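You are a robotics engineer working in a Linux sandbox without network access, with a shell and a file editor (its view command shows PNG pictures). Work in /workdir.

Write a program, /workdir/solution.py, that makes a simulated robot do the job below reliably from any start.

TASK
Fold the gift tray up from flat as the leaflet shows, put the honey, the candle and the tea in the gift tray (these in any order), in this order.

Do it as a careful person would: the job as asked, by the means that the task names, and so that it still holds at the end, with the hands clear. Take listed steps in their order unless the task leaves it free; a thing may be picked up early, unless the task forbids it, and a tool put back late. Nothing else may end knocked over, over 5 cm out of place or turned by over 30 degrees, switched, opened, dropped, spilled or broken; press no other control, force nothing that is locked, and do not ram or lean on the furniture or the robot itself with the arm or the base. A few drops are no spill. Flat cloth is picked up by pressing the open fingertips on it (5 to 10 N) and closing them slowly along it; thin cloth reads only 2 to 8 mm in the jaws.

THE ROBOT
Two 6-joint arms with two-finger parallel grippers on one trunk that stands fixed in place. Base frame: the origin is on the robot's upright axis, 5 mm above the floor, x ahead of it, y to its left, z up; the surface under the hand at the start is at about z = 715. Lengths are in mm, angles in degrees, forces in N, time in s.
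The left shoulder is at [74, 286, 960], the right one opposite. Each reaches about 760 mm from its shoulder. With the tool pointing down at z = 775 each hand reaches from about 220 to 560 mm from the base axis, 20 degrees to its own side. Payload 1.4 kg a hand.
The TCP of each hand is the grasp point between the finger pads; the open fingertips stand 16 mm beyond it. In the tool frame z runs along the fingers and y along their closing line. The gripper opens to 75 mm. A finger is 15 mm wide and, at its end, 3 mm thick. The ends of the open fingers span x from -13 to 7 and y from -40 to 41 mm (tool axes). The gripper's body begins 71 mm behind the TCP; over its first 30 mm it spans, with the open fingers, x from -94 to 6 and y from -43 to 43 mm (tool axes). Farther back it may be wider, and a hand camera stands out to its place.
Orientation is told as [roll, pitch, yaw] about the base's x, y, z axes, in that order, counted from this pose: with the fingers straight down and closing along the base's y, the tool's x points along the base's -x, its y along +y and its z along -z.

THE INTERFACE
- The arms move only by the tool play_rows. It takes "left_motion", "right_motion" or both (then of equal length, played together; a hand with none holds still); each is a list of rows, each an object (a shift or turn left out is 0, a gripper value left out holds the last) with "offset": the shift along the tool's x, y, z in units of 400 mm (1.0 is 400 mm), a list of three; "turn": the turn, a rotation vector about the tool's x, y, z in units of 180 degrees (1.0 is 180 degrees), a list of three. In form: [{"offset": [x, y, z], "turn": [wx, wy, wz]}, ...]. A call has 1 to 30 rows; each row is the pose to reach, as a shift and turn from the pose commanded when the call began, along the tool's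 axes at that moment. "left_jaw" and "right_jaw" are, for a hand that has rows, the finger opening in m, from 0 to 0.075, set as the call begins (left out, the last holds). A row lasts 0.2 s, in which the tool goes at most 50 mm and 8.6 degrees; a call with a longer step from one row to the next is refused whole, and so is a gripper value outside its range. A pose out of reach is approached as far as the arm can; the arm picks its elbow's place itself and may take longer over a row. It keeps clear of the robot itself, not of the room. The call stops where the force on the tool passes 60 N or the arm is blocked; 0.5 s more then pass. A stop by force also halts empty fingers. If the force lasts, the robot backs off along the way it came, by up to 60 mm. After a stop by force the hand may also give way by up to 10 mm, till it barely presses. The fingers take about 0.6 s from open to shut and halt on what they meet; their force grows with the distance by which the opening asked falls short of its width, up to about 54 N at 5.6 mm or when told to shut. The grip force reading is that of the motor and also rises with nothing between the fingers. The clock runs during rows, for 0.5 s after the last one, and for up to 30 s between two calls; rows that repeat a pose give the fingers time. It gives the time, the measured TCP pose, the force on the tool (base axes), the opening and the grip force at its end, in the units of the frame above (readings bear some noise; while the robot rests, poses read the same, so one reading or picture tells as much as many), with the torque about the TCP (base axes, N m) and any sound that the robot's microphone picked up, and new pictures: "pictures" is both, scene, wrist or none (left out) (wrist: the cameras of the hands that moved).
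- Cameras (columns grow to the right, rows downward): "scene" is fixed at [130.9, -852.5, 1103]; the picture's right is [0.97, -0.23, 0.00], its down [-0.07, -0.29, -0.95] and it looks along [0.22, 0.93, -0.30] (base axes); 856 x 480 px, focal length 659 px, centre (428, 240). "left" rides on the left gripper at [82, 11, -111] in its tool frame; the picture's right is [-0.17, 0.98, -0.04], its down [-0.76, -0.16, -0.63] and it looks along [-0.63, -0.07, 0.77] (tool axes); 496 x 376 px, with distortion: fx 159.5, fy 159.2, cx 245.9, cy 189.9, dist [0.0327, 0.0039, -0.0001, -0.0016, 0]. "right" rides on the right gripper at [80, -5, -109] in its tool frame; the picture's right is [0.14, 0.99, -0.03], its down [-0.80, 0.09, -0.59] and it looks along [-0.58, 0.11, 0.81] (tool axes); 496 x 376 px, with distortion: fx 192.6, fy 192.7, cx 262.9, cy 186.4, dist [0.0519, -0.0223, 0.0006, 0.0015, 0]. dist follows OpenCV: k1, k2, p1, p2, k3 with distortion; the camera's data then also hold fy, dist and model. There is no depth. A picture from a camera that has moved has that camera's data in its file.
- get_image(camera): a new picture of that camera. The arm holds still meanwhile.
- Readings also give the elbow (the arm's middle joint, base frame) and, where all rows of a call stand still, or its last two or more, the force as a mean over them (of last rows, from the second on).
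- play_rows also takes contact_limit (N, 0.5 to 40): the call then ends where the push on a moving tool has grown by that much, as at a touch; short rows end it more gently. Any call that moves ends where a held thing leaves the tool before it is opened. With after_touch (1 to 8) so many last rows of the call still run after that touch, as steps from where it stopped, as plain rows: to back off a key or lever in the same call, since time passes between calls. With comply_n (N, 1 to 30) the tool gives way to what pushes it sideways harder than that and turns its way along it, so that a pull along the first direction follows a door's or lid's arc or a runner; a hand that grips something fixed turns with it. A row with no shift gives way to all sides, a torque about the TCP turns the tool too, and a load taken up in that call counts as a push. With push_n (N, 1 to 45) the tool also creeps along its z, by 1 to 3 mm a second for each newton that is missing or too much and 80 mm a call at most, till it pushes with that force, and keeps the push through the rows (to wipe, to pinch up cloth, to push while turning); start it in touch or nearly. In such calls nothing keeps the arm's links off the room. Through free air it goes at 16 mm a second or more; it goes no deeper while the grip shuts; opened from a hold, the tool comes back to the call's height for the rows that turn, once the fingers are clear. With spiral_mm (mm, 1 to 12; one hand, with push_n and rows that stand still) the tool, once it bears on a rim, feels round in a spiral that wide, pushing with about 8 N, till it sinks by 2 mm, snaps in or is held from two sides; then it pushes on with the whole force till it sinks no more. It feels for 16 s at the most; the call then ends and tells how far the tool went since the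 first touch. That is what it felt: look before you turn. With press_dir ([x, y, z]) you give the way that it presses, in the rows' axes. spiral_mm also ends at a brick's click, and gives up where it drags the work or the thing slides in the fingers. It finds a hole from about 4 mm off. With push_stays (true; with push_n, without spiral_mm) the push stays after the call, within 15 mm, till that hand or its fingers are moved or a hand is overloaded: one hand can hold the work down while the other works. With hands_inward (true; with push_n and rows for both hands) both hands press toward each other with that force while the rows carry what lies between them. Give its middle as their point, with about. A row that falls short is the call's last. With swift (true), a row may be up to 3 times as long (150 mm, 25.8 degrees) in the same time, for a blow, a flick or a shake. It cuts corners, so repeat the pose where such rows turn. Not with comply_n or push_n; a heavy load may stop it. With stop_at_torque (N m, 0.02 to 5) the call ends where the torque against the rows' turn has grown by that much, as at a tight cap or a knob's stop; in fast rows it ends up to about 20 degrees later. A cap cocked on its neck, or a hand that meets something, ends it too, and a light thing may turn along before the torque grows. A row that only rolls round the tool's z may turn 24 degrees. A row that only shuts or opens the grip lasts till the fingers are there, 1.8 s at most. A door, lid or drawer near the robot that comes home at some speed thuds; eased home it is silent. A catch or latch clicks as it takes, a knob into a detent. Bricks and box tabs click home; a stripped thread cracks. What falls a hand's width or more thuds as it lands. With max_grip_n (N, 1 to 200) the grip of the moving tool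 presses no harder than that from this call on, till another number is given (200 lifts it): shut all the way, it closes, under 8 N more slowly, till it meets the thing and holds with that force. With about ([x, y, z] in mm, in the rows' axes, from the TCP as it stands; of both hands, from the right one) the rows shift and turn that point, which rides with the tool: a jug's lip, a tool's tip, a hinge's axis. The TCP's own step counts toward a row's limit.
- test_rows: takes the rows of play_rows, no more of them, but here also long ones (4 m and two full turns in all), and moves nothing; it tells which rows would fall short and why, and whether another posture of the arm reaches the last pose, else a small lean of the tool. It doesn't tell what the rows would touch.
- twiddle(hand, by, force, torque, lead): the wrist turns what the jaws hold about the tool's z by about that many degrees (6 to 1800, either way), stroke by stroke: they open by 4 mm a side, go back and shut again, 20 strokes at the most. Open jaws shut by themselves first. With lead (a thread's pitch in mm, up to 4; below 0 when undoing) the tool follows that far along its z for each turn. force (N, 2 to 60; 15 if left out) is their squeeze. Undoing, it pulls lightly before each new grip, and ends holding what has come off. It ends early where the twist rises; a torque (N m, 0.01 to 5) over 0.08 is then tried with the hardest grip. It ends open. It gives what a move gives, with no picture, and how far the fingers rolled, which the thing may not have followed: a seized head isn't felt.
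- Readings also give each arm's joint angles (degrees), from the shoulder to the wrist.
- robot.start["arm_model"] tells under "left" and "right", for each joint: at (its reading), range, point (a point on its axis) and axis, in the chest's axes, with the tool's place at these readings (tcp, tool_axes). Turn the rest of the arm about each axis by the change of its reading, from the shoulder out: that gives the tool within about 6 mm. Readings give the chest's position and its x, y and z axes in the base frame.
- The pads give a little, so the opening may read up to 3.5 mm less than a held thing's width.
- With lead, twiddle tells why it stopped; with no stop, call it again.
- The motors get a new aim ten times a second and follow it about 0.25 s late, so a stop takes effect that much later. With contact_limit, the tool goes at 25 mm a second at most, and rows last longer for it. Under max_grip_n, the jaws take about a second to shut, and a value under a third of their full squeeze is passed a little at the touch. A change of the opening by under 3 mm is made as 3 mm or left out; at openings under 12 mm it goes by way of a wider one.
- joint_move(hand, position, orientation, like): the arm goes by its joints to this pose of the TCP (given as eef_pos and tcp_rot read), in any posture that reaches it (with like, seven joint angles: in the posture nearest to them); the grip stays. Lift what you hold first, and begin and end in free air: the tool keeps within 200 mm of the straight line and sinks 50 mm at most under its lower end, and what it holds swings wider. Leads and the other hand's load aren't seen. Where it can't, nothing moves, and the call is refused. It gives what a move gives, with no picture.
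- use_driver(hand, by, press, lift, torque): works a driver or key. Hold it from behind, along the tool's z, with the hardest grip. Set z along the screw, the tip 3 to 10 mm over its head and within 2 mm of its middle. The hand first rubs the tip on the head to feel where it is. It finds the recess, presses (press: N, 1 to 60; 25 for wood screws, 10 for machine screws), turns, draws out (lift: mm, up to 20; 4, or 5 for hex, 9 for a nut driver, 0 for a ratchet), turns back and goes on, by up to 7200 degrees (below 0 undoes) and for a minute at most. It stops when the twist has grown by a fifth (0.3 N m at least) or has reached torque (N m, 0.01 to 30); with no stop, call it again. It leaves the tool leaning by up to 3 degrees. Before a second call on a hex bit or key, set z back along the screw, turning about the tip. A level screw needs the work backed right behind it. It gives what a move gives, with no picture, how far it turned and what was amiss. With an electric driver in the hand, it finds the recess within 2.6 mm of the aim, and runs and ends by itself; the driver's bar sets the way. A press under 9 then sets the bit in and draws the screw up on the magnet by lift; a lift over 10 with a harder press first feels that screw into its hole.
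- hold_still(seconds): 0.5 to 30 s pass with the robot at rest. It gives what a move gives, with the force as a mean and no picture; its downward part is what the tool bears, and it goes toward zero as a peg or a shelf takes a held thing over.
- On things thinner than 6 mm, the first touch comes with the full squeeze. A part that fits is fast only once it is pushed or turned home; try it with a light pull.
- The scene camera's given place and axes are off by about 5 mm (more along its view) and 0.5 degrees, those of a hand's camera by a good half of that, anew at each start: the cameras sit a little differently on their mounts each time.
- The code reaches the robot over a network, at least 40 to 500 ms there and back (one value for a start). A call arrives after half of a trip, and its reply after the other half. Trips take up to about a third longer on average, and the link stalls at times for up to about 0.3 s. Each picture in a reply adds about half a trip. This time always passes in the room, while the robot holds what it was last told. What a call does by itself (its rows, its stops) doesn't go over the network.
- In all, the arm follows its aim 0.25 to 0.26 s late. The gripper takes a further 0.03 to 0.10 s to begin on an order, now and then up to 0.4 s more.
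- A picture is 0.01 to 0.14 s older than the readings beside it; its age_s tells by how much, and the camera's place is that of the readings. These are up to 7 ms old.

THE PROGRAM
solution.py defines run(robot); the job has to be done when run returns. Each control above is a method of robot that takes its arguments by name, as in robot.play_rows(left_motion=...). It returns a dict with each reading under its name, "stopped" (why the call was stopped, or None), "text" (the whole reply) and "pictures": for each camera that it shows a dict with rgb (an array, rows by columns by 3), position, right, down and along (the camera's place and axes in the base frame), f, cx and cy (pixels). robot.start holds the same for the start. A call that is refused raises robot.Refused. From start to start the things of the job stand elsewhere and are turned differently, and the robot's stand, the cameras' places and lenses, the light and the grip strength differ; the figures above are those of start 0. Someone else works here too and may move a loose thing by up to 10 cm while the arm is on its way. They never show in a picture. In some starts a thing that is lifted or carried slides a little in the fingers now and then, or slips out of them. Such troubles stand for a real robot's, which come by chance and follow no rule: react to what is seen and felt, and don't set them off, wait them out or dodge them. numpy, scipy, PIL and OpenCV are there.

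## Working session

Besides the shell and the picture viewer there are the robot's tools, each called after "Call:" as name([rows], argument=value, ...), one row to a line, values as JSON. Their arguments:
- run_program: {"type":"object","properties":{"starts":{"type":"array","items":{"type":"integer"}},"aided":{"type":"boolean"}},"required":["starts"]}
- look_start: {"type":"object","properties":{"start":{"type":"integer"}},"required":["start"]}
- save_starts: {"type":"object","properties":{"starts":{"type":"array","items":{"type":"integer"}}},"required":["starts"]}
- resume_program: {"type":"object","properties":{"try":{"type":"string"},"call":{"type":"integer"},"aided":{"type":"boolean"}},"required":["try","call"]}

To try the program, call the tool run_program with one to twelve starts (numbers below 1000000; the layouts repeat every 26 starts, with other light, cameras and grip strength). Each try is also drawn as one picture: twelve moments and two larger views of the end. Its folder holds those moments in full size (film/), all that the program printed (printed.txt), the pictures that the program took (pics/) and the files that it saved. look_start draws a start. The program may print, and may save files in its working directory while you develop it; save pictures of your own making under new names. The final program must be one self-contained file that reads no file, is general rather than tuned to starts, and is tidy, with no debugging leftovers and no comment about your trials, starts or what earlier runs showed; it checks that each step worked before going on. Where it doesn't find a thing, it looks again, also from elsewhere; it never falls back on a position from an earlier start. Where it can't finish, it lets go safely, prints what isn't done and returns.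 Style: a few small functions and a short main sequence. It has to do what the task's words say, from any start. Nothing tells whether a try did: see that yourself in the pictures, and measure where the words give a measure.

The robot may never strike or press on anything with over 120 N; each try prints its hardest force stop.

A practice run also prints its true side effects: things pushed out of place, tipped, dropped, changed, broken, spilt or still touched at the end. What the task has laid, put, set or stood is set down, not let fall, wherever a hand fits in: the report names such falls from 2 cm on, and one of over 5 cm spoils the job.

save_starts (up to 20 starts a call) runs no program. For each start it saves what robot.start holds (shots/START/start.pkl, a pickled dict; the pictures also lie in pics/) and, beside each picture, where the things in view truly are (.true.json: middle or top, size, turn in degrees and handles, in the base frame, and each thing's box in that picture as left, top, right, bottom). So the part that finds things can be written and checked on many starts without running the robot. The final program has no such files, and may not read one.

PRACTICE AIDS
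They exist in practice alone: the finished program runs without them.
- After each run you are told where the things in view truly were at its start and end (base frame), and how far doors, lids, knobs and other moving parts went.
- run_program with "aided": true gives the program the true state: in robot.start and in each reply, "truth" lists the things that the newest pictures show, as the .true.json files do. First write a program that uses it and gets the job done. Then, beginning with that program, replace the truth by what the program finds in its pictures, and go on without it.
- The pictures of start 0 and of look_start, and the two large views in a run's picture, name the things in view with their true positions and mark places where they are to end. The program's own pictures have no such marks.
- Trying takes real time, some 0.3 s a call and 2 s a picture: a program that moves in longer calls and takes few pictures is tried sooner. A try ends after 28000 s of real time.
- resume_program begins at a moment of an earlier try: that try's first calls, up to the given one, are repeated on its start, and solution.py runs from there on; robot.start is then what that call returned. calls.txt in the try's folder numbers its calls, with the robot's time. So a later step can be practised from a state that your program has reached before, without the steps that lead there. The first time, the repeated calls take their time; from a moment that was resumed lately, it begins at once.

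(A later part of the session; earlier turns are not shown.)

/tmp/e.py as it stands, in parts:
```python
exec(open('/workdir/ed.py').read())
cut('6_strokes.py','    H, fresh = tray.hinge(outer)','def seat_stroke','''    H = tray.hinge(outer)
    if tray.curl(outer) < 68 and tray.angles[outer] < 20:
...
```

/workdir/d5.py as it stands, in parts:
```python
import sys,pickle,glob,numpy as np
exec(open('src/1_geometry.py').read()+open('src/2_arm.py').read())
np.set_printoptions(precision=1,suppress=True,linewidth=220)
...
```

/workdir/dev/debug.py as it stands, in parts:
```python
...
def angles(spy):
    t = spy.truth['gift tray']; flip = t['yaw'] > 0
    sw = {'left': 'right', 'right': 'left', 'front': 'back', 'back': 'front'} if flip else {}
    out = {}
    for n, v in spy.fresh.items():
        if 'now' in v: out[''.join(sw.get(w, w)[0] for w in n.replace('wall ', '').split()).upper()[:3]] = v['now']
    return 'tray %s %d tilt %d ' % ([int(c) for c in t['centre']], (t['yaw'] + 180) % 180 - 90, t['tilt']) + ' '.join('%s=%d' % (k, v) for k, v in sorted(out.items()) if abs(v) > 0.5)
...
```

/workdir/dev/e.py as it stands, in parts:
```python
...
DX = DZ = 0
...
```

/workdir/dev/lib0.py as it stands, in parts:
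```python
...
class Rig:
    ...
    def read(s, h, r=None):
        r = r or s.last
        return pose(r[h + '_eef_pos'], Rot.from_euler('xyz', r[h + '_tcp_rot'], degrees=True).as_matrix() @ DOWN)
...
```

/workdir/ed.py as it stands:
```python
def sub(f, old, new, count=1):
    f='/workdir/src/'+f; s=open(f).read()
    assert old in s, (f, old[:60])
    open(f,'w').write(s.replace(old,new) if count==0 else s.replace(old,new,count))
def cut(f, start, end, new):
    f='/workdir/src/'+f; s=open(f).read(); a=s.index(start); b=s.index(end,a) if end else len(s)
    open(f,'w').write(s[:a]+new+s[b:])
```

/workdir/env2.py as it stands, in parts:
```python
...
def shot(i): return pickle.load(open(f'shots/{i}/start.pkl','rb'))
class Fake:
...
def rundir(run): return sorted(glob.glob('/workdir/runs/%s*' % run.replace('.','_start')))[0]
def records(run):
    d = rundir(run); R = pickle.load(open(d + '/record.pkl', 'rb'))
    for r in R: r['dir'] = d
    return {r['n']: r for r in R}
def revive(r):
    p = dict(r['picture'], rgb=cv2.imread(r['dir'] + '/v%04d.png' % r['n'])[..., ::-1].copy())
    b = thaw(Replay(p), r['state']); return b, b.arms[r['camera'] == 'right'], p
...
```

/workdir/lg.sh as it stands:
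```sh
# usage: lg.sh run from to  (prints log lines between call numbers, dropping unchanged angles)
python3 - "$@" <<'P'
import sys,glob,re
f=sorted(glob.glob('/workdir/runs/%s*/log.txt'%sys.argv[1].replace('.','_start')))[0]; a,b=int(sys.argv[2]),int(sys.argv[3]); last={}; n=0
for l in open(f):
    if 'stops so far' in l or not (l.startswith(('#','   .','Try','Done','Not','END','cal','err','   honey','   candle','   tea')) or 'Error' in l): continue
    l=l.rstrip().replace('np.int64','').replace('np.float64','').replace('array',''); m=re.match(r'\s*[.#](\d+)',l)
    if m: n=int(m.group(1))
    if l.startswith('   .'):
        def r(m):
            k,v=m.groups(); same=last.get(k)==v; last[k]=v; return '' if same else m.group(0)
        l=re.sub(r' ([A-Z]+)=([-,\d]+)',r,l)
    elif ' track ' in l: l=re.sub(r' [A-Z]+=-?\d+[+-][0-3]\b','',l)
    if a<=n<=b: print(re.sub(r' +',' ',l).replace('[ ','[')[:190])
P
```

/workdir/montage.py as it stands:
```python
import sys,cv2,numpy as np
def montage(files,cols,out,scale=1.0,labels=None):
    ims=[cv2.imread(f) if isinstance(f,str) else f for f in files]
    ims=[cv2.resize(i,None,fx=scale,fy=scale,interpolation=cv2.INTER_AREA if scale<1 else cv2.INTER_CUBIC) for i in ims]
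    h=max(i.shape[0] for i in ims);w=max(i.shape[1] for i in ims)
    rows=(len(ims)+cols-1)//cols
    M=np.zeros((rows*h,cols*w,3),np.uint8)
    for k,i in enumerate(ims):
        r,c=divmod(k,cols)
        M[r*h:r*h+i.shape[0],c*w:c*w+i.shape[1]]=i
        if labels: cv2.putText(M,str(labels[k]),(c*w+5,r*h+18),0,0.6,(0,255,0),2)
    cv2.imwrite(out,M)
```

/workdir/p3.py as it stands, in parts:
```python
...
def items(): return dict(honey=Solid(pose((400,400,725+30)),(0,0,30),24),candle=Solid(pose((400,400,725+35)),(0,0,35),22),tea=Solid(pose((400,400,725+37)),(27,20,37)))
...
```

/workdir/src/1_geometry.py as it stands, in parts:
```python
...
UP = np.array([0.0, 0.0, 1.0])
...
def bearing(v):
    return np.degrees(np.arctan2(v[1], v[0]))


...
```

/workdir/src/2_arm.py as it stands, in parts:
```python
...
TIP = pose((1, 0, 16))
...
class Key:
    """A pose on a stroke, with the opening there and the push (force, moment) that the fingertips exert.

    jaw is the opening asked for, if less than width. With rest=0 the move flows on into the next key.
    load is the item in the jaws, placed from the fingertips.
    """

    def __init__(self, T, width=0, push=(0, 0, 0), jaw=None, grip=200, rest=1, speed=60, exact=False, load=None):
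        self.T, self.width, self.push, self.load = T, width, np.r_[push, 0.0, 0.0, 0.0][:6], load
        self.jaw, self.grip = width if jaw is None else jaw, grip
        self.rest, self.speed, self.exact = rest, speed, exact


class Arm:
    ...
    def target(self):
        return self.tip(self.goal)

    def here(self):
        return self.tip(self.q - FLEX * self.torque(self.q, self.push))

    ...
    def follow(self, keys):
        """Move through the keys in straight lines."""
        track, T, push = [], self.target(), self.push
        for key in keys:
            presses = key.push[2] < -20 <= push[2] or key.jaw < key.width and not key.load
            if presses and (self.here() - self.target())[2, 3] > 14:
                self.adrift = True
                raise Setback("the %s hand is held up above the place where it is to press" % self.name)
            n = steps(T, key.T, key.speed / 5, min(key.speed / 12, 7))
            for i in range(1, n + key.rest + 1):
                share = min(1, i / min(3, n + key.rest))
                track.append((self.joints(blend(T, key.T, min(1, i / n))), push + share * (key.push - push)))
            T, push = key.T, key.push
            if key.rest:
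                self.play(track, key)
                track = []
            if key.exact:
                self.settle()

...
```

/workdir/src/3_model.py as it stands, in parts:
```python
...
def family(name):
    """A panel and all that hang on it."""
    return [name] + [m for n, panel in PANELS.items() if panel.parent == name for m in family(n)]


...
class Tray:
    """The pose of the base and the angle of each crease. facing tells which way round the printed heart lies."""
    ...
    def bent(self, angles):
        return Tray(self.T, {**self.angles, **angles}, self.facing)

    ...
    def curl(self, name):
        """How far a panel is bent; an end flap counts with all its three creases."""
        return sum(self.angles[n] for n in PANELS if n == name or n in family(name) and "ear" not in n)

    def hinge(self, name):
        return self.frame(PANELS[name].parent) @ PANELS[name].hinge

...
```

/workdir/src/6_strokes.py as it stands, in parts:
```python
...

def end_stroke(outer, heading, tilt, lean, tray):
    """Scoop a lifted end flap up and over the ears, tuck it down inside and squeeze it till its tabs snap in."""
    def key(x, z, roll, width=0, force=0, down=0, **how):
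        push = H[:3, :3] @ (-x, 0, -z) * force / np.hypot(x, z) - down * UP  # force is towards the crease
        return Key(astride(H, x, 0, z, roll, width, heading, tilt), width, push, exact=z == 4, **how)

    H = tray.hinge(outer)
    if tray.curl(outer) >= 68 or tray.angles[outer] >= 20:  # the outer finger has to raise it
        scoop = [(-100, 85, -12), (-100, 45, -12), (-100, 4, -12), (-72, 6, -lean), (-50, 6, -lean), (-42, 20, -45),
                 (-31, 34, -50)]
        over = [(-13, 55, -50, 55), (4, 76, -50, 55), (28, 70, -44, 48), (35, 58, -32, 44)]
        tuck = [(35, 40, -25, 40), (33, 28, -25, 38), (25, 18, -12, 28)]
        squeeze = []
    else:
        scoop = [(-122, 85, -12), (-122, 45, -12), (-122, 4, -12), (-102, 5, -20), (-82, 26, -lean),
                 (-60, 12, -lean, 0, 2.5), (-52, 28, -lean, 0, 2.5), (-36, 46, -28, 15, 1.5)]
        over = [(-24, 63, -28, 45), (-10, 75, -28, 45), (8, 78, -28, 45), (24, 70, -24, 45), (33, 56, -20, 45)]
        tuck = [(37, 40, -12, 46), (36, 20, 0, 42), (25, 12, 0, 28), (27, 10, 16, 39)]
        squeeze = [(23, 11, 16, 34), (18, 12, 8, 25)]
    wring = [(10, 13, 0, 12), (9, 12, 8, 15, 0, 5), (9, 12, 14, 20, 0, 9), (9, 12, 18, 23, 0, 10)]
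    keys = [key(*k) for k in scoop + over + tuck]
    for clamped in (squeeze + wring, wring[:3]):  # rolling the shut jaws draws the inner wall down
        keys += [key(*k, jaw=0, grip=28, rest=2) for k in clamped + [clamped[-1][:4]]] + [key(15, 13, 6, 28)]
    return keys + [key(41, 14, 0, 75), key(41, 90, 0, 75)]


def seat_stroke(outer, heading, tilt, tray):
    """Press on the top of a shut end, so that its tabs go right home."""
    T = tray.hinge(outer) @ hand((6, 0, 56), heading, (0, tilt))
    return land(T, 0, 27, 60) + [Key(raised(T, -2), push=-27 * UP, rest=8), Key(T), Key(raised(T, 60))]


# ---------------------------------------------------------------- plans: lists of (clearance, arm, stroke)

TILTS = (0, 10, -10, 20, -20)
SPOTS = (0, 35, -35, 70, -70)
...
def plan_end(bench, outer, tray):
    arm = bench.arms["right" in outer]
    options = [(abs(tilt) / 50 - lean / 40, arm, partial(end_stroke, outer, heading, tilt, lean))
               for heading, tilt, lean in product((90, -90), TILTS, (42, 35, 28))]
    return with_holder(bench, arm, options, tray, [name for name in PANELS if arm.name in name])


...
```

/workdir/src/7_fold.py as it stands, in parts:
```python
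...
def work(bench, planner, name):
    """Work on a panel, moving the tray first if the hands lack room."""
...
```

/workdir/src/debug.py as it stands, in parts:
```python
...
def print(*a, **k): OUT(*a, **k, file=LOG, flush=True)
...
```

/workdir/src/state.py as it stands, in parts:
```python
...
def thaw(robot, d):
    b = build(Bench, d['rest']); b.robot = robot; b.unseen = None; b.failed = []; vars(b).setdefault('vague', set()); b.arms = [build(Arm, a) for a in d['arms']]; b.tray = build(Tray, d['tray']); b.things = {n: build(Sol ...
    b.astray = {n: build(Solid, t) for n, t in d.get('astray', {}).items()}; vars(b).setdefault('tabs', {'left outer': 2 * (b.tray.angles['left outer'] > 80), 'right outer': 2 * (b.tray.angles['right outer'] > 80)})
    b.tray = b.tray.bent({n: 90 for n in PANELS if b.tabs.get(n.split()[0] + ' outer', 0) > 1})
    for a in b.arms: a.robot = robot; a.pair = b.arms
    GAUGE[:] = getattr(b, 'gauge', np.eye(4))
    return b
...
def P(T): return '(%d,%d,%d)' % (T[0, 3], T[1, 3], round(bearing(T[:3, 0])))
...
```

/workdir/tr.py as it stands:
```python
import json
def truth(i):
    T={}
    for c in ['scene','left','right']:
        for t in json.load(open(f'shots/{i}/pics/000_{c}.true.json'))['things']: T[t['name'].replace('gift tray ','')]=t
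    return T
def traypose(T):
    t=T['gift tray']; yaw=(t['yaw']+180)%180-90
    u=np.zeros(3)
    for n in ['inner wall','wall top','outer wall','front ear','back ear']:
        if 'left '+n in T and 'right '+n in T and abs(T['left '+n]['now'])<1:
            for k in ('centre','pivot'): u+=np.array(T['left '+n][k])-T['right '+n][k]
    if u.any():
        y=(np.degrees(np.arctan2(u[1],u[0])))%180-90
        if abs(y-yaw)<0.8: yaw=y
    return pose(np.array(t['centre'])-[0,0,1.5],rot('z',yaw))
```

```bash
cd /workdir && sh lg.sh 107 610 900 | sed -E 's/ \([-0-9,]+\)//; s/ err / /; s/ R[FB]E=[0-9]+//g'
```

```text
 .610 r [-3 -176 8] [-3 -1 0] F [-1 1 1] w 0.0 g 38.6
 .611 r [1 -150 11] [1 3 3] F [-1 -1 2] w 0.0 g 39.2
 .612 r [-2 -146 22] [-2 -1 0] F [0 0 2] w 0.0 g 39.1
 .613 r [-1 -136 34] [-1 -2 -1] F [3 0 -2] w 0.0 g 38.7
 .614 r [-2 -135 35] [-2 -1 -1] F [2 1 -2] w 65.2 g 0.1
 .615 r [-1 -110 56] [-1 1 3] F [0 -1 -2] w 65.2 g 0.1
 .616 r [-1 -88 56] [-1 3 5] F [-2 -5 2] w 48.4 g 1.1 RO=90
 .617 r [-1 -94 39] [-1 0 -4] F [0 -5 3] w 28.8 g 1.4 RT=38 RI=88
 .618 r [1 -94 37] [1 2 -4] F [0 -4 20] w 28.8 g 10.7 RO=88 RT=72 RI=89
 .619 r [-3 -95 36] [-3 1 -6] F [-1 -5 35] w 29.2 g 19.2 RT=84 RI=76
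 .620 r [-3 -95 36] [-3 1 -6] F [-2 -3 35] w 29.2 g 19.6 RT=85 RI=74
#621 TEXT stopped in row 5 (right hand): the held thing left the tool; the commanded pose is now the measured one
#622 TEXT stopped in row 1 (right hand): the held thing left the tool; the commanded pose is now the measured one
 .622 r [-1 -97 35] [0 0 0] F [0 -1 5] w 24.8 g 45.4 RO=85 RT=69 RI=69
 .622 r [-1 -97 35] [0 0 0] F [0 -1 5] w 24.8 g 45.4
 .622 r [-1 -97 35] [0 0 0] F [0 -1 5] w 24.8 g 45.4
#623 TEXT stopped in row 6 (right hand): the held thing left the tool; the commanded pose is now the measured one
 .624 r [3 -83 44] [3 12 5] F [3 1 -3] w 22.4 g 0.7 RO=80 RT=47 RI=80
 .624 r [3 -83 44] [3 12 5] F [3 1 -3] w 22.4 g 0.7
 .625 r [5 -79 43] [5 19 5] F [-2 -2 5] w 9.2 g 33.8 RO=90 RT=43 RI=126
 .626 r [6 -80 45] [6 20 5] F [-1 1 12] w 8.4 g 29.4 RT=49 RI=124
 .627 r [5 -78 45] [5 22 5] F [-1 -2 12] w 8.4 g 29.2 RT=55 RI=122
 .628 r [6 -79 46] [6 22 4] F [-2 -3 18] w 10.0 g 29.6 RT=61 RI=118
 .629 r [4 -84 46] [4 18 3] F [-1 -2 22] w 12.4 g 31.4 RT=78 RI=102
 .630 r [2 -87 45] [2 15 2] F [2 2 1] w 12.0 g 30.2 RT=76 RI=103
 .631 r [-1 -102 40] [0 -2 -1] F [3 3 0] w 24.0 g 0.0 RO=89 RT=72 RI=106
 .632 r [-3 -105 39] [-3 -4 0] F [3 4 0] w 8.4 g 58.0 RO=90 RT=63 RI=116
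 .633 r [3 -95 42] [3 6 2] F [-4 -5 15] w 8.4 g 58.0 RT=67 RI=112
#634 TEXT heard: click, click
 .634 r [4 -94 44] [4 6 3] F [-2 -6 24] w 10.4 g 57.4 RT=79 RI=100
 .635 r [3 -97 44] [3 4 3] F [-2 -6 32] w 12.8 g 58.5 RT=90 RI=90
 .636 r [1 -98 50] [1 3 8] F [2 -1 1] w 12.0 g 57.7 z5 tilt3 LI=97 RT=82 RI=97
 .637 r [0 -104 40] [0 -2 -1] F [3 3 0] w 28.0 g 0.0 RO=89 RT=80 RI=98
 .638 r [-2 -103 30] [-2 -3 -1] F [2 3 -2] w 75.2 g 0.1
 .639 r [1 -100 92] [1 0 1] F [1 0 -2] w 75.2 g 0.1
 .640 r [-2 -84 127] [-2 -2 -3] F [-3 -4 0] w 0.0 g 44.8
#641 track d[0.1 0.8 0.4] 2.5 tilt0 BW=89+4 LT=82+8 LI=97-7-8-9 RT=80-35 RI=98-8
END calls 641 time 1240.8 cpu 2
```

```bash
cd /workdir && python3 - <<'P'
from ed import *
cut('6_strokes.py', 'def end_stroke', 'def seat_stroke', '''def end_stroke(outer, heading, tilt, lean, tray):
    """Scoop a lifted end flap up and over the ears, tuck it down inside and wring it till its tabs snap in.

    Rolling the shut jaws inwards draws the inner wall down; near the top they do it best, as the ears rub least.
    """
    def key(x, z, roll, width=0, inward=0, down=0, **how):
        T = astride(H, x, 0, z, roll, width, heading, tilt)
        return Key(T, width, inward * H[:3, 0] - down * UP, exact=z == 4, **how)

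    def wring(rows, grip, spare):
        shut = [key(*row, jaw=0, grip=grip, rest=2, spare=spare) for row in rows + [rows[-1][:4]]]
        return shut + [key(15, rows[-1][1] + 1, 6, 28, spare=spare)]

    H = tray.hinge(outer)
    if tray.curl(outer) < 68 and tray.angles[outer] < 20:
        scoop = [(-122, 85, -12), (-122, 45, -12), (-122, 4, -12), (-102, 5, -20), (-82, 26, -lean),
                 (-60, 12, -lean, 0, 2.5, 0.5), (-52, 28, -lean, 0, 2.2, 1.2), (-36, 46, -28, 15, 0.9, 1.2)]
        over = [(-24, 63, -28, 45), (-10, 75, -28, 45), (8, 78, -28, 45), (24, 70, -24, 45), (33, 56, -20, 45)]
        tuck = [(37, 40, -12, 46), (36, 20, 0, 42), (25, 12, 0, 28), (27, 10, 16, 39)]
        low = [(23, 11, 16, 34), (18, 12, 8, 25), (10, 13, 0, 12), (9, 12, 8, 15, 0, 5), (9, 12, 14, 20, 0, 9),
               (9, 12, 18, 23, 0, 10)]
        keys = [key(*row) for row in scoop + over + tuck] + wring(low, 28, False)
    else:  # it is curled up already: the outer finger raises it, and the inner one presses its stiff top crease down
        scoop = [(-100, 85, -12), (-100, 45, -12), (-100, 4, -12), (-72, 6, -lean), (-50, 6, -lean), (-42, 20, -45),
                 (-31, 34, -50)]
        over = [(-10, 59, -50, 65), (13, 74, -50, 65), (28, 66, -50, 48, 4)]
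        press = [(18, 52, -50, 29, 8, 6), (16, 50, -50, 29, 8, 20), (16, 50, -50, 29, 8, 34),
                 (16, 50, -50, 29, 8, 34), (21, 54, -50, 37, 3), (22, 42, -25, 28, 2)]
        keys = [key(*row) for row in scoop + over + press]
    high = [(9, 39, -4, 12), (9, 39, 4, 12, 0, 12), (9, 39, 12, 12, 0, 20), (9, 39, 20, 14, 0, 28)]
    keys += ([key(17, 39, 0, 26, spare=True)] + wring(high, 200, True)) * 2
    return keys + [key(41, 20, 0, 75), key(41, 90, 0, 75)]


''')
sub('2_arm.py','''    load is the item in the jaws, placed from the fingertips.
    """

    def __init__(self, T, width=0, push=(0, 0, 0), jaw=None, grip=200, rest=1, speed=60, exact=False, load=None):''','''    load is the item in the jaws, placed from the fingertips. A spare key is left out once the stroke has clicked.
    """

    def __init__(self, T, width=0, push=(0, 0, 0), jaw=None, grip=200, rest=1, speed=60, exact=False, load=None,
                 spare=False):''')
sub('2_arm.py','self.rest, self.speed, self.exact = rest, speed, exact','self.rest, self.speed, self.exact, self.spare = rest, speed, exact, spare')
sub('2_arm.py','''        track, T, push = [], self.target(), self.push
        for key in keys:
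''','''        track, T, push, clicks = [], self.target(), self.push, self.clicks
        for key in keys:
            if key.spare and self.clicks > clicks and self.squeeze < 8:
                continue
''')
P
cat > dev/exp_again.py <<'P'
_astride = astride
def astride(H, x, y, z, *a): return _astride(H, x + DX, y, z + DZ * (z > 8), *a)
def experiment(b):
    outer = 'right outer' if b.tray.curl('right outer') > 10 and b.tray.angles['right outer'] < 72 else 'left outer'
    try: work(b, plan_end, outer)
    except Setback as e: print('Trying', e)
P
cat > tst.sh <<'P'
(cat dev/exp_again.py; echo "DX, DZ = $2, $3") > dev/e.py; sh mk.sh 0 $1 dev/e.py
P
cat > lq.sh <<'P'
sh lg.sh $1 $2 ${3:-9999} | sed -E 's/ \([-0-9,]+\)//; s/ err / /; s/ [LR][FB]E=[0-9]+//g; s/\.[0-9] / /g; s/\.[0-9]$//; s/; the commanded.*//; s/ [lr] \[/ [/' | cut -c1-110
P
sh tst.sh 102_start41/s601 0 4
```

```text
(no output)
```

Call:
resume_program(try="102_start41", call=601, aided=true)

```text
start 41: the program ran to its end; ended at 1238 s after 39 calls; force stops 0; side effects: gift is still touched; picture: runs/108_start41/film.png
truly, at the start (base frame, mm): gift tray middle [394.0, 14.0, 712.0], turned 54.0 degrees; honey middle [486.0, 307.0, 742.0], turned 12.0 degrees; gift tray inside top [391.0, 17.0, 714.0], turned 54.0 degrees; candle middle [384.0, -331.0, 744.0], turned 59.0 degrees; tea middle [428.0, -244.0, 746.0], turned 23.0 degrees; gift tray back wall middle [319.0, 69.0, 712.0], turned to 0.0 degrees (shut 90.0, open 0.0); gift tray right back ear middle [396.0, 173.0, 712.0], turned to 0.0 degrees (shut 90.0, open 0.0); gift tray right outer wall middle [471.0, 119.0, 712.0], turned to 0.0 degrees (shut 90.0, open 0.0); gift tray left back ear middle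 [243.0, -36.0, 712.0], turned to 0.0 degrees (shut 90.0, open 0.0); gift tray right wall top middle [488.0, 143.0, 712.0], turned to 0.0 degrees (shut 90.0, open 0.0); gift tray left outer wall middle [317.0, -91.0, 712.0], turned to 0.0 degrees (shut 90.0, open 0.0); gift tray left inner wall middle [282.0, -138.0, 712.0], turned to 0.0 degrees (shut 90.0, open 0.0); gift tray right inner wall middle [506.0, 167.0, 712.0], turned to 0.0 degrees (shut 90.0, open 0.0); gift tray left wall top middle [299.0, -115.0, 712.0], turned to 0.0 degrees (shut 90.0, open 0.0); gift tray front wall middle [469.0, -41.0, 712.0], turned to 0.0 degrees (shut 90.0, open 0.0); gift tray left front ear middle [391.0, -144.0, 712.0], turned to 0.0 degrees (shut 90.0, open 0.0)
truly, at the end (base frame, mm): gift tray middle [353.0, 73.0, 712.0], turned 87.0 degrees; honey middle [486.0, 307.0, 742.0], turned 12.0 degrees; gift tray inside top [349.0, 73.0, 714.0], turned 87.0 degrees; candle middle [384.0, -331.0, 744.0], turned 59.0 degrees; tea middle [428.0, -244.0, 746.0], turned 23.0 degrees; gift tray right inner wall middle [358.0, 170.0, 740.0], turned to 96.9 degrees (shut 90.0, open 0.0); gift tray right outer wall middle [358.0, 177.0, 739.0], turned to 89.5 degrees (shut 90.0, open 0.0); gift tray right wall top middle [358.0, 173.0, 766.0], turned to 82.2 degrees (shut 90.0, open 0.0); gift tray back wall middle [287.0, 76.0, 739.0], turned to 90.4 degrees (shut 90.0, open 0.0); gift tray left inner wall middle [348.0, -38.0, 768.0], turned to 79.0 degrees (shut 90.0, open 0.0); gift tray front wall middle [420.0, 70.0, 739.0], turned to 89.9 degrees (shut 90.0, open 0.0); gift tray left wall top middle [347.0, -63.0, 758.0], turned to 32.8 degrees (shut 90.0, open 0.0);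 gift tray left front ear middle [386.0, -30.0, 738.0], turned to 87.3 degrees (shut 90.0, open 0.0); gift tray left back ear middle [312.0, -26.0, 737.0], turned to 87.7 degrees (shut 90.0, open 0.0); gift tray left outer wall middle [348.0, -46.0, 733.0], turned to 52.1 degrees (shut 90.0, open 0.0); leaflet middle [703.0, -13.0, 831.0], turned -106.0 degrees
truly, parts that move: gift tray back wall turns from 90 (shut) to 0 (open) degrees: 0 at the start, 0 to 90.5 on the way, 90.4 at the end; gift tray right back ear turns from 90 (shut) to 0 (open) degrees: 0 at the start, 0 to 0 on the way, 0 at the end; gift tray right outer wall turns from 90 (shut) to 0 (open) degrees: 0 at the start, 0 to 89.5 on the way, 89.5 at the end; gift tray left back ear turns from 90 (shut) to 0 (open) degrees: 0 at the start, 0 to 90.2 on the way, 87.7 at the end; gift tray right wall top turns from 90 (shut) to 0 (open) degrees: 0 at the start, 0 to 82.2 on the way, 82.2 at the end; gift tray left outer wall turns from 90 (shut) to 0 (open) degrees: 0 at the start, 0 to 90.6 on the way, 52.1 at the end; gift tray left inner wall turns from 90 (shut) to 0 (open) degrees: 0 at the start, 0 to 129.6 on the way, 79 at the end; gift tray right inner wall turns from 90 (shut) to 0 (open) degrees: 0 at the start, 0 to 96.9 on the way, 96.9 at the end
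END calls 640 time 1237.5 cpu 2
```

```bash
cd /workdir && sh lq.sh 108 601 601; sh lq.sh 108 612
```

```text
#601 t1178 STEP right outer
#601 t1178 PLAN 0 l hold_stroke [] + 0 r end_stroke ['right outer', -90, 0, 35]
 .612 [1 -147 25] [1 -2 0] F [3 1 -2] w 0 g 38
 .613 [0 -137 38] [0 -2 -2] F [2 0 -2] w 0 g 38
 .614 [0 -135 40] [0 -1 0] F [3 1 -3] w 65 g 0
 .615 [1 -110 57] [1 1 3] F [-1 0 -1] w 65 g 0
 .616 [1 -88 59] [1 3 6] F [-3 -7 3] w 48 g 1 RO=90
 .617 [0 -94 41] [0 1 -5] F [1 -4 3] w 28 g 1 RT=34 RI=80
 .618 [1 -95 35] [2 2 -9] F [0 -2 17] w 30 g 8 RO=84 RT=48 RI=91
 .619 [-3 -95 33] [-3 1 -11] F [-1 -2 30] w 30 g 16 RO=85 RT=50 RI=90
 .620 [-3 -95 33] [-3 1 -11] F [0 -2 29] w 31 g 17
 .621 [1 -91 42] [1 3 -4] F [-1 -2 -3] w 37 g 0 RO=88 RT=34 RI=79
 .622 [1 -91 43] [1 3 1] F [-3 -4 0] w 28 g 1 RO=89 RI=78
 .623 [1 -98 46] [1 1 1] F [-2 -4 2] w 25 g 0 RO=81 RT=37 RI=91
 .624 [3 -99 47] [3 1 3] F [2 3 -1] w 8 g 58 RO=90 RT=38 RI=129
 .625 [3 -97 50] [3 3 5] F [-1 -4 15] w 8 g 57 RT=43 RI=127
 .626 [4 -96 52] [4 4 6] F [0 -4 24] w 8 g 58 RT=51 RI=125
 .627 [3 -98 53] [3 3 6] F [0 -4 32] w 9 g 58 RT=57 RI=121
 .628 [0 -103 47] [0 -2 0] F [3 -1 -2] w 9 g 58
 .629 [-2 -106 53] [-2 -3 6] F [3 2 1] w 28 g 0 RO=66 RT=36 RI=84
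 .630 [-2 -107 52] [-1 -7 7] F [3 1 3] w 25 g 0 RO=61
 .631 [0 -105 52] [0 -5 8] F [3 1 2] w 0 g 41 RO=60 RT=37 RI=83
 .632 [1 -103 55] [1 -3 10] F [-2 -5 18] w 0 g 40
 .633 [2 -102 57] [2 -2 12] F [-2 -4 27] w 0 g 40 RT=38 RI=82
 .634 [-1 -105 56] [-1 -4 9] F [-2 -4 34] w 0 g 40 RT=40 RI=80
 .635 [-2 -108 54] [-2 -7 7] F [1 1 0] w 0 g 41
 .636 [-1 -109 54] [-1 -7 7] F [3 2 1] w 28 g 0 RO=61 RT=38 RI=81
 .637 [-2 -108 49] [-2 -9 23] F [2 0 8] w 74 g 0 RO=66 RT=32 RI=87
 .638 [4 -101 98] [4 -1 3] F [-1 -1 -2] w 74 g 0 RO=52 RI=79
 .639 [-1 -84 128] [-1 -1 -2] F [-4 -4 0] w 0 g 41
#640 track d[1 1 0.4] 2 tilt0 LT=82+8 LI=96-7-6-8 RO=52-4 RT=32+25 RI=79-18
END calls 640 time 1237 cpu 2
```

```bash
cd /workdir && cat > g17.py <<'P'
exec(open('env2.py').read())
for spec in sys.argv[1:]:
    run,a,z=spec.split(':'); d0=rundir(run); D=pickle.load(open(d0+'/data.pkl','rb')); R=records(run); r=[v for k,v in R.items() if k<=int(a)] or list(R.values()); b,_,_=revive(r[-1])
    for d in D:
        if int(a)<=d['n']<=int(z):
            arm=b.arms[d['side']<0]; H=Tray(d['tray']).hinge(arm.name+' outer'); arm.q,arm.push=d['q'],d['push']; T=inv(H)@arm.here(); F=H[:3,:3].T@d['F']; M=H[:3,:3].T@np.array(d['M'])*1000; tcp=(T@inv(TIP))[:3,3]
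            print(run,d['n'],T[:3,3],'roll %.1f'%bearing((-T[2,2],-T[0,2])),'F',F,'Mcrease %d'%(M+np.cross(tcp,F))[1],'q',d['q'],'cmd-q',d['cmd']-d['q'],d['sense'])
P
python3 g17.py 104:615:619 106:644:646 107:616:620 108:616:620
```

```text
104 615 [ 9.5  2.8 44.9] roll -49.2 F [-3.1  2.3  1.4] Mcrease -139 q [ 23.1  42.7 117.   -2.1  47.8  31.8] cmd-q [ 0.8  1.  -1.2 -1.6  0.3  0.8] [ 1.  1. -1. -1.  1.  1.]
104 616 [ 7.4  1.9 41.8] roll -49.4 F [-3.1  1.2  9.4] Mcrease -48 q [ 22.8  43.5 117.2  -2.7  47.7  31.2] cmd-q [ 0.1  2.9  0.7 -0.6  4.1 -1.3] [-1.   1.   0.6 -0.9  1.  -1. ]
104 617 [ 6.3  0.8 41.6] roll -49.7 F [-1.1  1.5 19.1] Mcrease 20 q [ 22.5  44.  117.3  -2.9  47.9  30.3] cmd-q [ 0.   5.3  2.5  3.  11.7 -2.9] [-1.   1.   1.   0.6  1.  -1. ]
104 618 [ 5.9  4.3 36.5] roll -50.0 F [ 0.3  0.3 27.2] Mcrease 212 q [ 22.5  45.1 118.1  -4.3  48.   30.2] cmd-q [-0.   7.1  3.1  7.1 19.5 -4.8] [-1.  1.  1.  1.  1. -1.]
104 619 [ 6.9  4.1 39.2] roll -50.3 F [-0.   0.7 37. ] Mcrease 145 q [ 22.6  45.2 118.1  -3.9  48.3  30. ] cmd-q [-0.1 10.1  4.6  9.  27.1 -6.7] [-1.  1.  1.  1.  1. -1.]
106 644 [ 9.9 -0.6 55.1] roll -52.0 F [-7.4 -0.5 14.7] Mcrease -344 q [ 11.8  35.3 132.8   1.9  39.8  23.7] cmd-q [ 0.9  2.9  0.7 -3.9  7.2 -2. ] [-1.   1.  -0.2 -1.   1.  -1. ]
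106 645 [ 6.8 -0.8 36.8] roll -50.0 F [ 1.6 -1.4 24.9] Mcrease -68 q [ 12.2  37.8 134.1  -2.4  43.6  21.7] cmd-q [-0.   5.1  2.2  1.3 22.7 -5.3] [-1.   1.   1.   0.9  1.  -1. ]
106 646 [ 6.8 -0.9 36.8] roll -50.0 F [ 2.2 -0.5 25.1] Mcrease 45 q [ 12.3  37.7 134.2  -2.6  43.6  21.7] cmd-q [-0.   5.1  2.1  1.5 22.7 -5.3] [-1.   1.   1.   0.9  1.  -1. ]
107 616 [15.3  0.8 54.8] roll -51.0 F [-5.1  2.2  1.5] Mcrease -237 q [ 23.5  41.9 116.6  -2.5  46.2  31.6] cmd-q [ 1.1  0.9 -1.1 -2.8 -1.1  1.2] [ 1.   0.9 -1.  -1.   0.6  1. ]
107 617 [ 8.8  0.6 37. ] roll -49.7 F [-4.6 -0.3  3.4] Mcrease -115 q [ 23.2  44.3 117.4  -4.8  47.6  30.9] cmd-q [ 1.3  1.5  0.3 -2.  -0.6 -0.5] [-0.3  1.   1.  -1.  -0.2 -1. ]
107 618 [ 9.  -1.  35.5] roll -49.9 F [-4.2  0.1 19.6] Mcrease -39 q [ 23.1  45.1 117.7  -5.8  48.3  30.3] cmd-q [ 0.9  5.   2.   2.2 10.4 -3. ] [-1.   1.   1.  -0.7  1.  -1. ]
107 619 [ 8.1  2.6 34.1] roll -50.0 F [-5.   1.3 35.1] Mcrease 69 q [ 23.2  45.8 118.5  -6.   48.9  30.1] cmd-q [ 0.9  9.1  3.5  6.5 22.6 -6.1] [-1.   1.   1.  -0.1  1.  -1. ]
107 620 [ 8.1  2.6 34. ] roll -50.0 F [-4.2  1.4 35.5] Mcrease 106 q [ 23.2  45.8 118.5  -6.   48.9  30.1] cmd-q [ 0.9  9.1  3.5  6.5 22.6 -6.1] [-1.   1.   1.  -0.1  1.  -1. ]
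108 616 [15.6 -0.8 58. ] roll -51.1 F [-6.7  2.7  2.6] Mcrease -397 q [ 23.4  41.3 116.6  -2.3  46.3  31.2] cmd-q [ 1.1  1.  -1.2 -2.5 -0.8  1.4] [ 1.   0.9 -1.  -1.   0.6  1. ]
108 617 [ 9.2  0.4 39.9] roll -49.5 F [-3.8 -0.6  2.6] Mcrease -131 q [ 23.2  43.6 117.3  -4.   47.8  30.7] cmd-q [ 1.2  1.4  0.3 -2.  -0.5 -0.4] [-0.3  1.   1.  -1.  -0.2 -1. ]
108 618 [ 8.4 -1.4 33.9] roll -49.2 F [-2.3  0.1 17. ] Mcrease -9 q [ 23.3  44.8 118.   -5.8  49.3  29.8] cmd-q [ 0.6  4.6  1.8  2.9  9.8 -2.8] [-1.   1.   1.  -0.7  1.  -1. ]
108 619 [ 7.9  2.6 31.4] roll -49.1 F [-1.7  1.1 30.4] Mcrease 94 q [ 23.4  45.5 118.6  -5.9  49.8  29.6] cmd-q [ 0.5  8.   3.2  6.5 20.4 -5.5] [-1.   1.   1.  -0.2  1.  -1. ]
108 620 [ 7.9  2.6 31.4] roll -49.1 F [-2.1  0.8 30.2] Mcrease 99 q [ 23.4  45.5 118.6  -5.9  49.8  29.6] cmd-q [ 0.5  8.   3.2  6.5 20.4 -5.5] [-1.   1.   1.  -0.2  1.  -1. ]
```

```bash
cd /workdir && python3 - <<'P'
from ed import *
cut('6_strokes.py', '        press = [', '        keys = [key(*row) for row in scoop + over + press]', '''        press = [(20, 52, -50, 25, 12, 6), (21, 50, -50, 25, 14, 18), (21, 50, -50, 25, 14, 32),
                 (21, 50, -50, 25, 14, 32), (21, 54, -50, 35, 3), (22, 42, -25, 28, 2)]
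''')
sub('6_strokes.py', '(9, 39,', '(9, 34,', 0); sub('6_strokes.py', 'key(17, 39,', 'key(17, 34,', 0)
P
sh tst.sh 102_start41/s601 0 4
```

```text
(no output)
```

Call:
resume_program(try="102_start41", call=601, aided=true)

```text
start 41: the program ran to its end; ended at 1227 s after 31 calls; force stops 0; side effects: gift is still touched; gift left roll is still touched; gift left inner is still touched; picture: runs/109_start41/film.png
truly, at the start (base frame, mm): gift tray middle [394.0, 14.0, 712.0], turned 54.0 degrees; honey middle [486.0, 307.0, 742.0], turned 12.0 degrees; gift tray inside top [391.0, 17.0, 714.0], turned 54.0 degrees; candle middle [384.0, -331.0, 744.0], turned 59.0 degrees; tea middle [428.0, -244.0, 746.0], turned 23.0 degrees; gift tray back wall middle [319.0, 69.0, 712.0], turned to 0.0 degrees (shut 90.0, open 0.0); gift tray right back ear middle [396.0, 173.0, 712.0], turned to 0.0 degrees (shut 90.0, open 0.0); gift tray right outer wall middle [471.0, 119.0, 712.0], turned to 0.0 degrees (shut 90.0, open 0.0); gift tray left back ear middle [243.0, -36.0, 712.0], turned to 0.0 degrees (shut 90.0, open 0.0); gift tray right wall top middle [488.0, 143.0, 712.0], turned to 0.0 degrees (shut 90.0, open 0.0); gift tray left outer wall middle [317.0, -91.0, 712.0], turned to 0.0 degrees (shut 90.0, open 0.0); gift tray left inner wall middle [282.0, -138.0, 712.0], turned to 0.0 degrees (shut 90.0, open 0.0); gift tray right inner wall middle [506.0, 167.0, 712.0], turned to 0.0 degrees (shut 90.0, open 0.0); gift tray left wall top middle [299.0, -115.0, 712.0], turned to 0.0 degrees (shut 90.0, open 0.0); gift tray front wall middle [469.0, -41.0, 712.0], turned to 0.0 degrees (shut 90.0, open 0.0); gift tray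 left front ear middle [391.0, -144.0, 712.0], turned to 0.0 degrees (shut 90.0, open 0.0)
truly, at the end (base frame, mm): gift tray middle [354.0, 73.0, 712.0], turned 87.0 degrees; honey middle [486.0, 307.0, 742.0], turned 12.0 degrees; gift tray inside top [350.0, 74.0, 714.0], turned 87.0 degrees; candle middle [384.0, -331.0, 744.0], turned 59.0 degrees; tea middle [428.0, -244.0, 746.0], turned 23.0 degrees; gift tray left wall top middle [349.0, -27.0, 768.0], turned to 31.7 degrees (shut 90.0, open 0.0); gift tray left inner wall middle [349.0, -19.0, 746.0], turned to 132.8 degrees (shut 90.0, open 0.0); gift tray right inner wall middle [358.0, 170.0, 740.0], turned to 96.9 degrees (shut 90.0, open 0.0); gift tray left outer wall middle [349.0, -30.0, 739.0], turned to 90.7 degrees (shut 90.0, open 0.0); gift tray right outer wall middle [358.0, 177.0, 739.0], turned to 89.5 degrees (shut 90.0, open 0.0); gift tray right back ear middle [321.0, 175.0, 738.0], turned to 89.6 degrees (shut 90.0, open 0.0); gift tray right wall top middle [358.0, 173.0, 766.0], turned to 82.2 degrees (shut 90.0, open 0.0); gift tray left front ear middle [386.0, -28.0, 738.0], turned to 90.3 degrees (shut 90.0, open 0.0); gift tray back wall middle [287.0, 76.0, 739.0], turned to 90.3 degrees (shut 90.0, open 0.0); gift tray front wall middle [420.0, 70.0, 739.0], turned to 89.1 degrees (shut 90.0, open 0.0); leaflet middle [703.0, -13.0, 831.0], turned -106.0 degrees
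truly, parts that move: gift tray back wall turns from 90 (shut) to 0 (open) degrees: 0 at the start, 0 to 90.3 on the way, 90.3 at the end; gift tray right back ear turns from 90 (shut) to 0 (open) degrees: 0 at the start, 0 to 89.6 on the way, 89.6 at the end; gift tray right outer wall turns from 90 (shut) to 0 (open) degrees: 0 at the start, 0 to 89.5 on the way, 89.5 at the end; gift tray left back ear turns from 90 (shut) to 0 (open) degrees: 0 at the start, 0 to 95.8 on the way, 90.3 at the end; gift tray right wall top turns from 90 (shut) to 0 (open) degrees: 0 at the start, 0 to 82.2 on the way, 82.2 at the end; gift tray left outer wall turns from 90 (shut) to 0 (open) degrees: 0 at the start, 0 to 90.7 on the way, 90.7 at the end; gift tray left inner wall turns from 90 (shut) to 0 (open) degrees: 0 at the start, 0 to 134 on the way, 132.8 at the end; gift tray right inner wall turns from 90 (shut) to 0 (open) degrees: 0 at the start, 0 to 96.9 on the way, 96.9 at the end
Trying the right hand is held up above the place where it is to press
END calls 632 time 1226.7 cpu 0
```

```bash
cd /workdir && sh lq.sh 109 601 601; sh lq.sh 109 614
```

```text
#601 t1178 STEP right outer
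#601 t1178 PLAN 0 l hold_stroke [] + 0 r end_stroke ['right outer', -90, 0, 35]
 .614 [-1 -135 40] [-1 -1 0] F [1 1 -2] w 65 g 0 RO=52
 .615 [2 -110 58] [2 1 4] F [1 0 -2] w 65 g 0 RO=53
 .616 [2 -88 60] [2 3 7] F [-3 -5 2] w 48 g 0 RO=90
 .617 [3 -95 52] [3 -4 4] F [-3 -17 11] w 24 g 1
 .618 [4 -94 40] [4 -4 -6] F [0 -15 19] w 26 g 8 RT=55 RI=91
 .619 [4 -94 37] [4 -4 -9] F [0 -16 32] w 27 g 22 RT=79 RI=86
 .620 [4 -94 37] [4 -4 -9] F [0 -15 32] w 27 g 22
 .621 [1 -92 47] [1 1 1] F [0 -1 -2] w 34 g 0 RT=42 RI=78
 .622 [1 -91 44] [1 3 3] F [-3 -4 0] w 28 g 1 RO=89
 .623 [2 -97 42] [2 2 3] F [-3 -3 1] w 24 g 0 RO=83 RT=46 RI=88
 .624 [3 -100 43] [3 1 4] F [4 3 0] w 8 g 20 RO=90 RT=53 RI=122
 .625 [3 -98 46] [3 3 6] F [-1 -3 15] w 8 g 20 RT=56 RI=121
 .626 [4 -97 48] [4 3 7] F [-3 -6 24] w 9 g 57 RT=59 RI=119
 .627 [3 -99 48] [3 2 6] F [-3 -6 32] w 11 g 58 RT=74 RI=105
 .628 [0 -103 43] [0 -2 1] F [0 -4 -2] w 11 g 58
 .629 [-1 -101 48] [-1 2 6] F [3 4 1] w 28 g 0 RO=78 RT=44 RI=81
 .630 [-1 -103 49] [-1 -3 9] F [3 2 2] w 25 g 0 RO=77 RT=43 RI=80
 .631 [-1 -100 51] [-1 0 12] F [1 2 2] w 6 g 58 RO=90 RT=26 RI=134
 .632 [-1 -97 54] [-1 3 14] F [-3 -4 18] w 6 g 58 RT=31 RI=132
Trying the right hand is held up above the place where it is to press
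END calls 632 time 1226 cpu 0
```

```bash
cd /workdir && python3 - <<'P'
from ed import *
cut('6_strokes.py', '        press = [', '        keys = [key(*row) for row in scoop + over + press]', '''        press = [(20, 51, -50, 25, 10, 6), (21, 49, -50, 25, 12, 20), (21, 49, -50, 25, 12, 38),
                 (21, 49, -50, 25, 10, 38), (21, 52, -50, 35, 3), (24, 38, -25, 29, 2)]
''')
cut('6_strokes.py', '    high = [', '    return keys + [key(41, 20', '''    high = [(9, 32, a, 10 + a / 3, 0, 1.25 * a) for a in np.linspace(0, roll, 5)]
    keys += [key(19, 31, 0, 27, spare=True)] + wring(high, 200, True)
''')
sub('6_strokes.py', 'def end_stroke(outer, heading, tilt, lean, tray)', 'def end_stroke(outer, heading, tilt, lean, roll, tray)')
sub('6_strokes.py', '''    options = [(abs(tilt) / 50 - lean / 40, arm, partial(end_stroke, outer, heading, tilt, lean))
               for heading, tilt, lean in product((90, -90), TILTS, (42, 35, 28))]''', '''    options = [(abs(tilt) / 50 - (lean + roll) / 40, arm, partial(end_stroke, outer, heading, tilt, lean, roll))
               for heading, tilt, lean, roll in product((90, -90), TILTS, (42, 35, 28), (30, 22))]''')
P
cat > c10.py <<'P'
exec(open('env2.py').read())
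for i in eval(sys.argv[1]):
    b=thaw(Fake(shot(i)), pickle.load(open('/tmp/folded_%d.pkl'%i,'rb'))); print(i,P(b.tray.T),end=' ')
    for o,A in product(('left outer','right outer'),((0,30,0),(52,33,78))):
        tray=b.tray.bent(dict(zip(family(o),A))); p=plan_end(b,o,tray)
        print('|',' '.join('%.1f'%c for c,_,_ in p), *p[-1][2].args[2:],end=' ')
    print()
P
python3 c10.py "range(0,26,4)" > /tmp/a.txt & python3 c10.py "range(1,26,4)"; wait; cat /tmp/a.txt; sh tst.sh 102_start41/s601 0 4
```

```text
1 (376,6,0) | 0.9 1.0 0 42 22 | 0.9 1.0 0 42 22 | 0.9 1.0 0 42 22 | 0.9 1.0 0 42 22 
5 (394,41,-3) | 0.9 1.0 0 42 22 | 0.9 1.0 0 42 22 | 0.9 1.0 0 42 22 | 0.9 1.0 0 42 22 
9 (383,17,-3) | 0.9 1.0 0 42 22 | 0.9 1.0 0 42 22 | 0.3 -0.1 20 42 22 | 0.2 -0.3 0 42 30 
13 (378,-60,-3) | 0.9 0.3 0 35 22 | 0.9 0.5 0 28 22 | 0.9 0.5 0 42 22 | 0.9 0.6 0 42 22 
17 (392,108,0) | -0.4 1.0 -10 35 30 | -0.4 0.9 -10 35 30 | 0.3 -1.3 10 42 22 | 0.3 -0.9 20 42 22 
21 (381,-6,3) | 0.9 1.0 0 42 22 | 0.9 1.0 0 42 22 | 0.9 1.0 0 42 22 | 0.9 1.0 0 42 22 
25 (386,-42,-1) | 0.9 1.0 0 42 22 | 0.9 1.0 0 42 22 | 0.9 1.0 0 42 22 | 0.9 0.8 -10 42 30 
0 (381,25,0) | 0.9 0.1 0 35 22 | 0.9 0.2 0 28 22 | -0.2 0.4 10 35 22 | 0.9 0.5 0 28 22 
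4 (386,66,-1) | 0.9 1.0 0 42 22 | 0.9 1.0 0 42 22 | 0.9 1.0 0 42 22 | 0.9 1.0 0 42 22 
8 (364,68,3) | -0.6 1.0 -10 42 30 | 0.9 0.4 0 35 22 | 0.9 -0.7 0 42 22 | 0.9 -0.2 0 28 22 
12 (381,18,-1) | 0.9 1.0 0 42 22 | 0.9 1.0 0 42 22 | 0.2 -0.9 0 42 30 | 0.2 -0.9 0 35 30 
16 (382,-23,-1) | 1.0 0.3 10 35 22 | 0.9 0.3 0 28 22 | 0.9 1.0 0 42 22 | 0.9 1.0 0 42 22 
20 (389,-23,3) | 0.9 1.0 0 42 22 | 0.9 1.0 0 42 22 | 0.9 1.0 0 42 22 | 0.9 1.0 0 42 22 
24 (429,-48,-1) | 0.1 0.8 -10 42 22 | 0.1 0.9 -10 35 22 | 1.0 0.3 0 42 22 | 1.0 0.4 0 35 22 
```

Call:
resume_program(try="102_start41", call=601, aided=true)

```text
start 41: the program ran to its end; ended at 1210 s after 20 calls; force stops 1, the hardest at 60 N; side effects: gift is still touched; gift left side is still touched; gift left roll is still touched; gift left inner is still touched; picture: runs/110_start41/film.png
truly, at the start (base frame, mm): gift tray middle [394.0, 14.0, 712.0], turned 54.0 degrees; honey middle [486.0, 307.0, 742.0], turned 12.0 degrees; gift tray inside top [391.0, 17.0, 714.0], turned 54.0 degrees; candle middle [384.0, -331.0, 744.0], turned 59.0 degrees; tea middle [428.0, -244.0, 746.0], turned 23.0 degrees; gift tray back wall middle [319.0, 69.0, 712.0], turned to 0.0 degrees (shut 90.0, open 0.0); gift tray right back ear middle [396.0, 173.0, 712.0], turned to 0.0 degrees (shut 90.0, open 0.0); gift tray right outer wall middle [471.0, 119.0, 712.0], turned to 0.0 degrees (shut 90.0, open 0.0); gift tray left back ear middle [243.0, -36.0, 712.0], turned to 0.0 degrees (shut 90.0, open 0.0); gift tray right wall top middle [488.0, 143.0, 712.0], turned to 0.0 degrees (shut 90.0, open 0.0); gift tray left outer wall middle [317.0, -91.0, 712.0], turned to 0.0 degrees (shut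 90.0, open 0.0); gift tray left inner wall middle [282.0, -138.0, 712.0], turned to 0.0 degrees (shut 90.0, open 0.0); gift tray right inner wall middle [506.0, 167.0, 712.0], turned to 0.0 degrees (shut 90.0, open 0.0); gift tray left wall top middle [299.0, -115.0, 712.0], turned to 0.0 degrees (shut 90.0, open 0.0); gift tray front wall middle [469.0, -41.0, 712.0], turned to 0.0 degrees (shut 90.0, open 0.0); gift tray left front ear middle [391.0, -144.0, 712.0], turned to 0.0 degrees (shut 90.0, open 0.0)
truly, at the end (base frame, mm): gift tray middle [354.0, 73.0, 712.0], turned 87.0 degrees; honey middle [486.0, 307.0, 742.0], turned 12.0 degrees; candle middle [384.0, -331.0, 744.0], turned 59.0 degrees; tea middle [428.0, -244.0, 746.0], turned 23.0 degrees; gift tray left outer wall middle [349.0, -31.0, 739.0], turned to 87.7 degrees (shut 90.0, open 0.0); gift tray left inner wall middle [350.0, -13.0, 744.0], turned to 73.3 degrees (shut 90.0, open 0.0); gift tray left wall top middle [349.0, -29.0, 766.0], turned to 79.7 degrees (shut 90.0, open 0.0); gift tray left front ear middle [386.0, -29.0, 738.0], turned to 89.4 degrees (shut 90.0, open 0.0); gift tray right inner wall middle [358.0, 169.0, 740.0], turned to 96.9 degrees (shut 90.0, open 0.0); gift tray right outer wall middle [359.0, 176.0, 739.0], turned to 89.5 degrees (shut 90.0, open 0.0); gift tray right wall top middle [358.0, 173.0, 766.0], turned to 82.2 degrees (shut 90.0, open 0.0); gift tray back wall middle [287.0, 76.0, 739.0], turned to 90.3 degrees (shut 90.0, open 0.0); gift tray front wall middle [421.0, 70.0, 739.0], turned to 89.0 degrees (shut 90.0, open 0.0); leaflet middle [703.0, -13.0, 831.0], turned -106.0 degrees
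truly, parts that move: gift tray back wall turns from 90 (shut) to 0 (open) degrees: 0 at the start, 0 to 90.3 on the way, 90.3 at the end; gift tray right back ear turns from 90 (shut) to 0 (open) degrees: 0 at the start, 0 to 0 on the way, 0 at the end; gift tray right outer wall turns from 90 (shut) to 0 (open) degrees: 0 at the start, 0 to 89.5 on the way, 89.5 at the end; gift tray left back ear turns from 90 (shut) to 0 (open) degrees: 0 at the start, 0 to 90.2 on the way, 89.5 at the end; gift tray right wall top turns from 90 (shut) to 0 (open) degrees: 0 at the start, 0 to 82.2 on the way, 82.2 at the end; gift tray left outer wall turns from 90 (shut) to 0 (open) degrees: 0 at the start, 0 to 90.5 on the way, 87.7 at the end; gift tray left inner wall turns from 90 (shut) to 0 (open) degrees: 0 at the start, 0 to 91.9 on the way, 73.3 at the end; gift tray right inner wall turns from 90 (shut) to 0 (open) degrees: 0 at the start, 0 to 96.9 on the way, 96.9 at the end
Trying stopped in row 3 (right hand): the force on the tool passed its limit at 60 N (the readings are from after the stop); the commanded pose is now
END calls 621 time 1209.7 cpu 2
```

```bash
cd /workdir && sh lq.sh 110 601 601; sh lq.sh 110 614
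```

```text
#601 t1178 STEP right outer
#601 t1178 PLAN 0 l hold_stroke [] + 0 r end_stroke ['right outer', -90, 0, 42, 22]
 .614 [-3 -134 39] [-3 0 0] F [2 0 -2] w 65 g 0
 .615 [0 -110 57] [0 1 2] F [1 -1 -2] w 65 g 0
 .616 [0 -88 59] [0 3 6] F [-2 -6 3] w 48 g 1 RO=90
 .617 [1 -95 43] [1 -3 -4] F [0 -11 5] w 24 g 2 RT=37 RI=83
 .618 [3 -94 39] [3 -3 -6] F [0 -13 22] w 26 g 11 RT=63 RI=91
 .619 [0 -95 38] [0 -5 -7] F [-1 -13 39] w 27 g 17 RO=89 RT=79 RI=87
 .620 [-1 -95 38] [-1 -4 -7] F [0 -12 40] w 27 g 18
#621 TEXT stopped in row 3 (right hand): the force on the tool passed its limit at 60 N (the readings are from
 .621 [-1 -91 20] [0 0 0] F [-1 -1 5] w 36 g 19 RO=87 RI=73
Trying stopped in row 3 (right hand): the force on the tool passed its limit at 60 N (the readings are from af
END calls 621 time 1209 cpu 2
```

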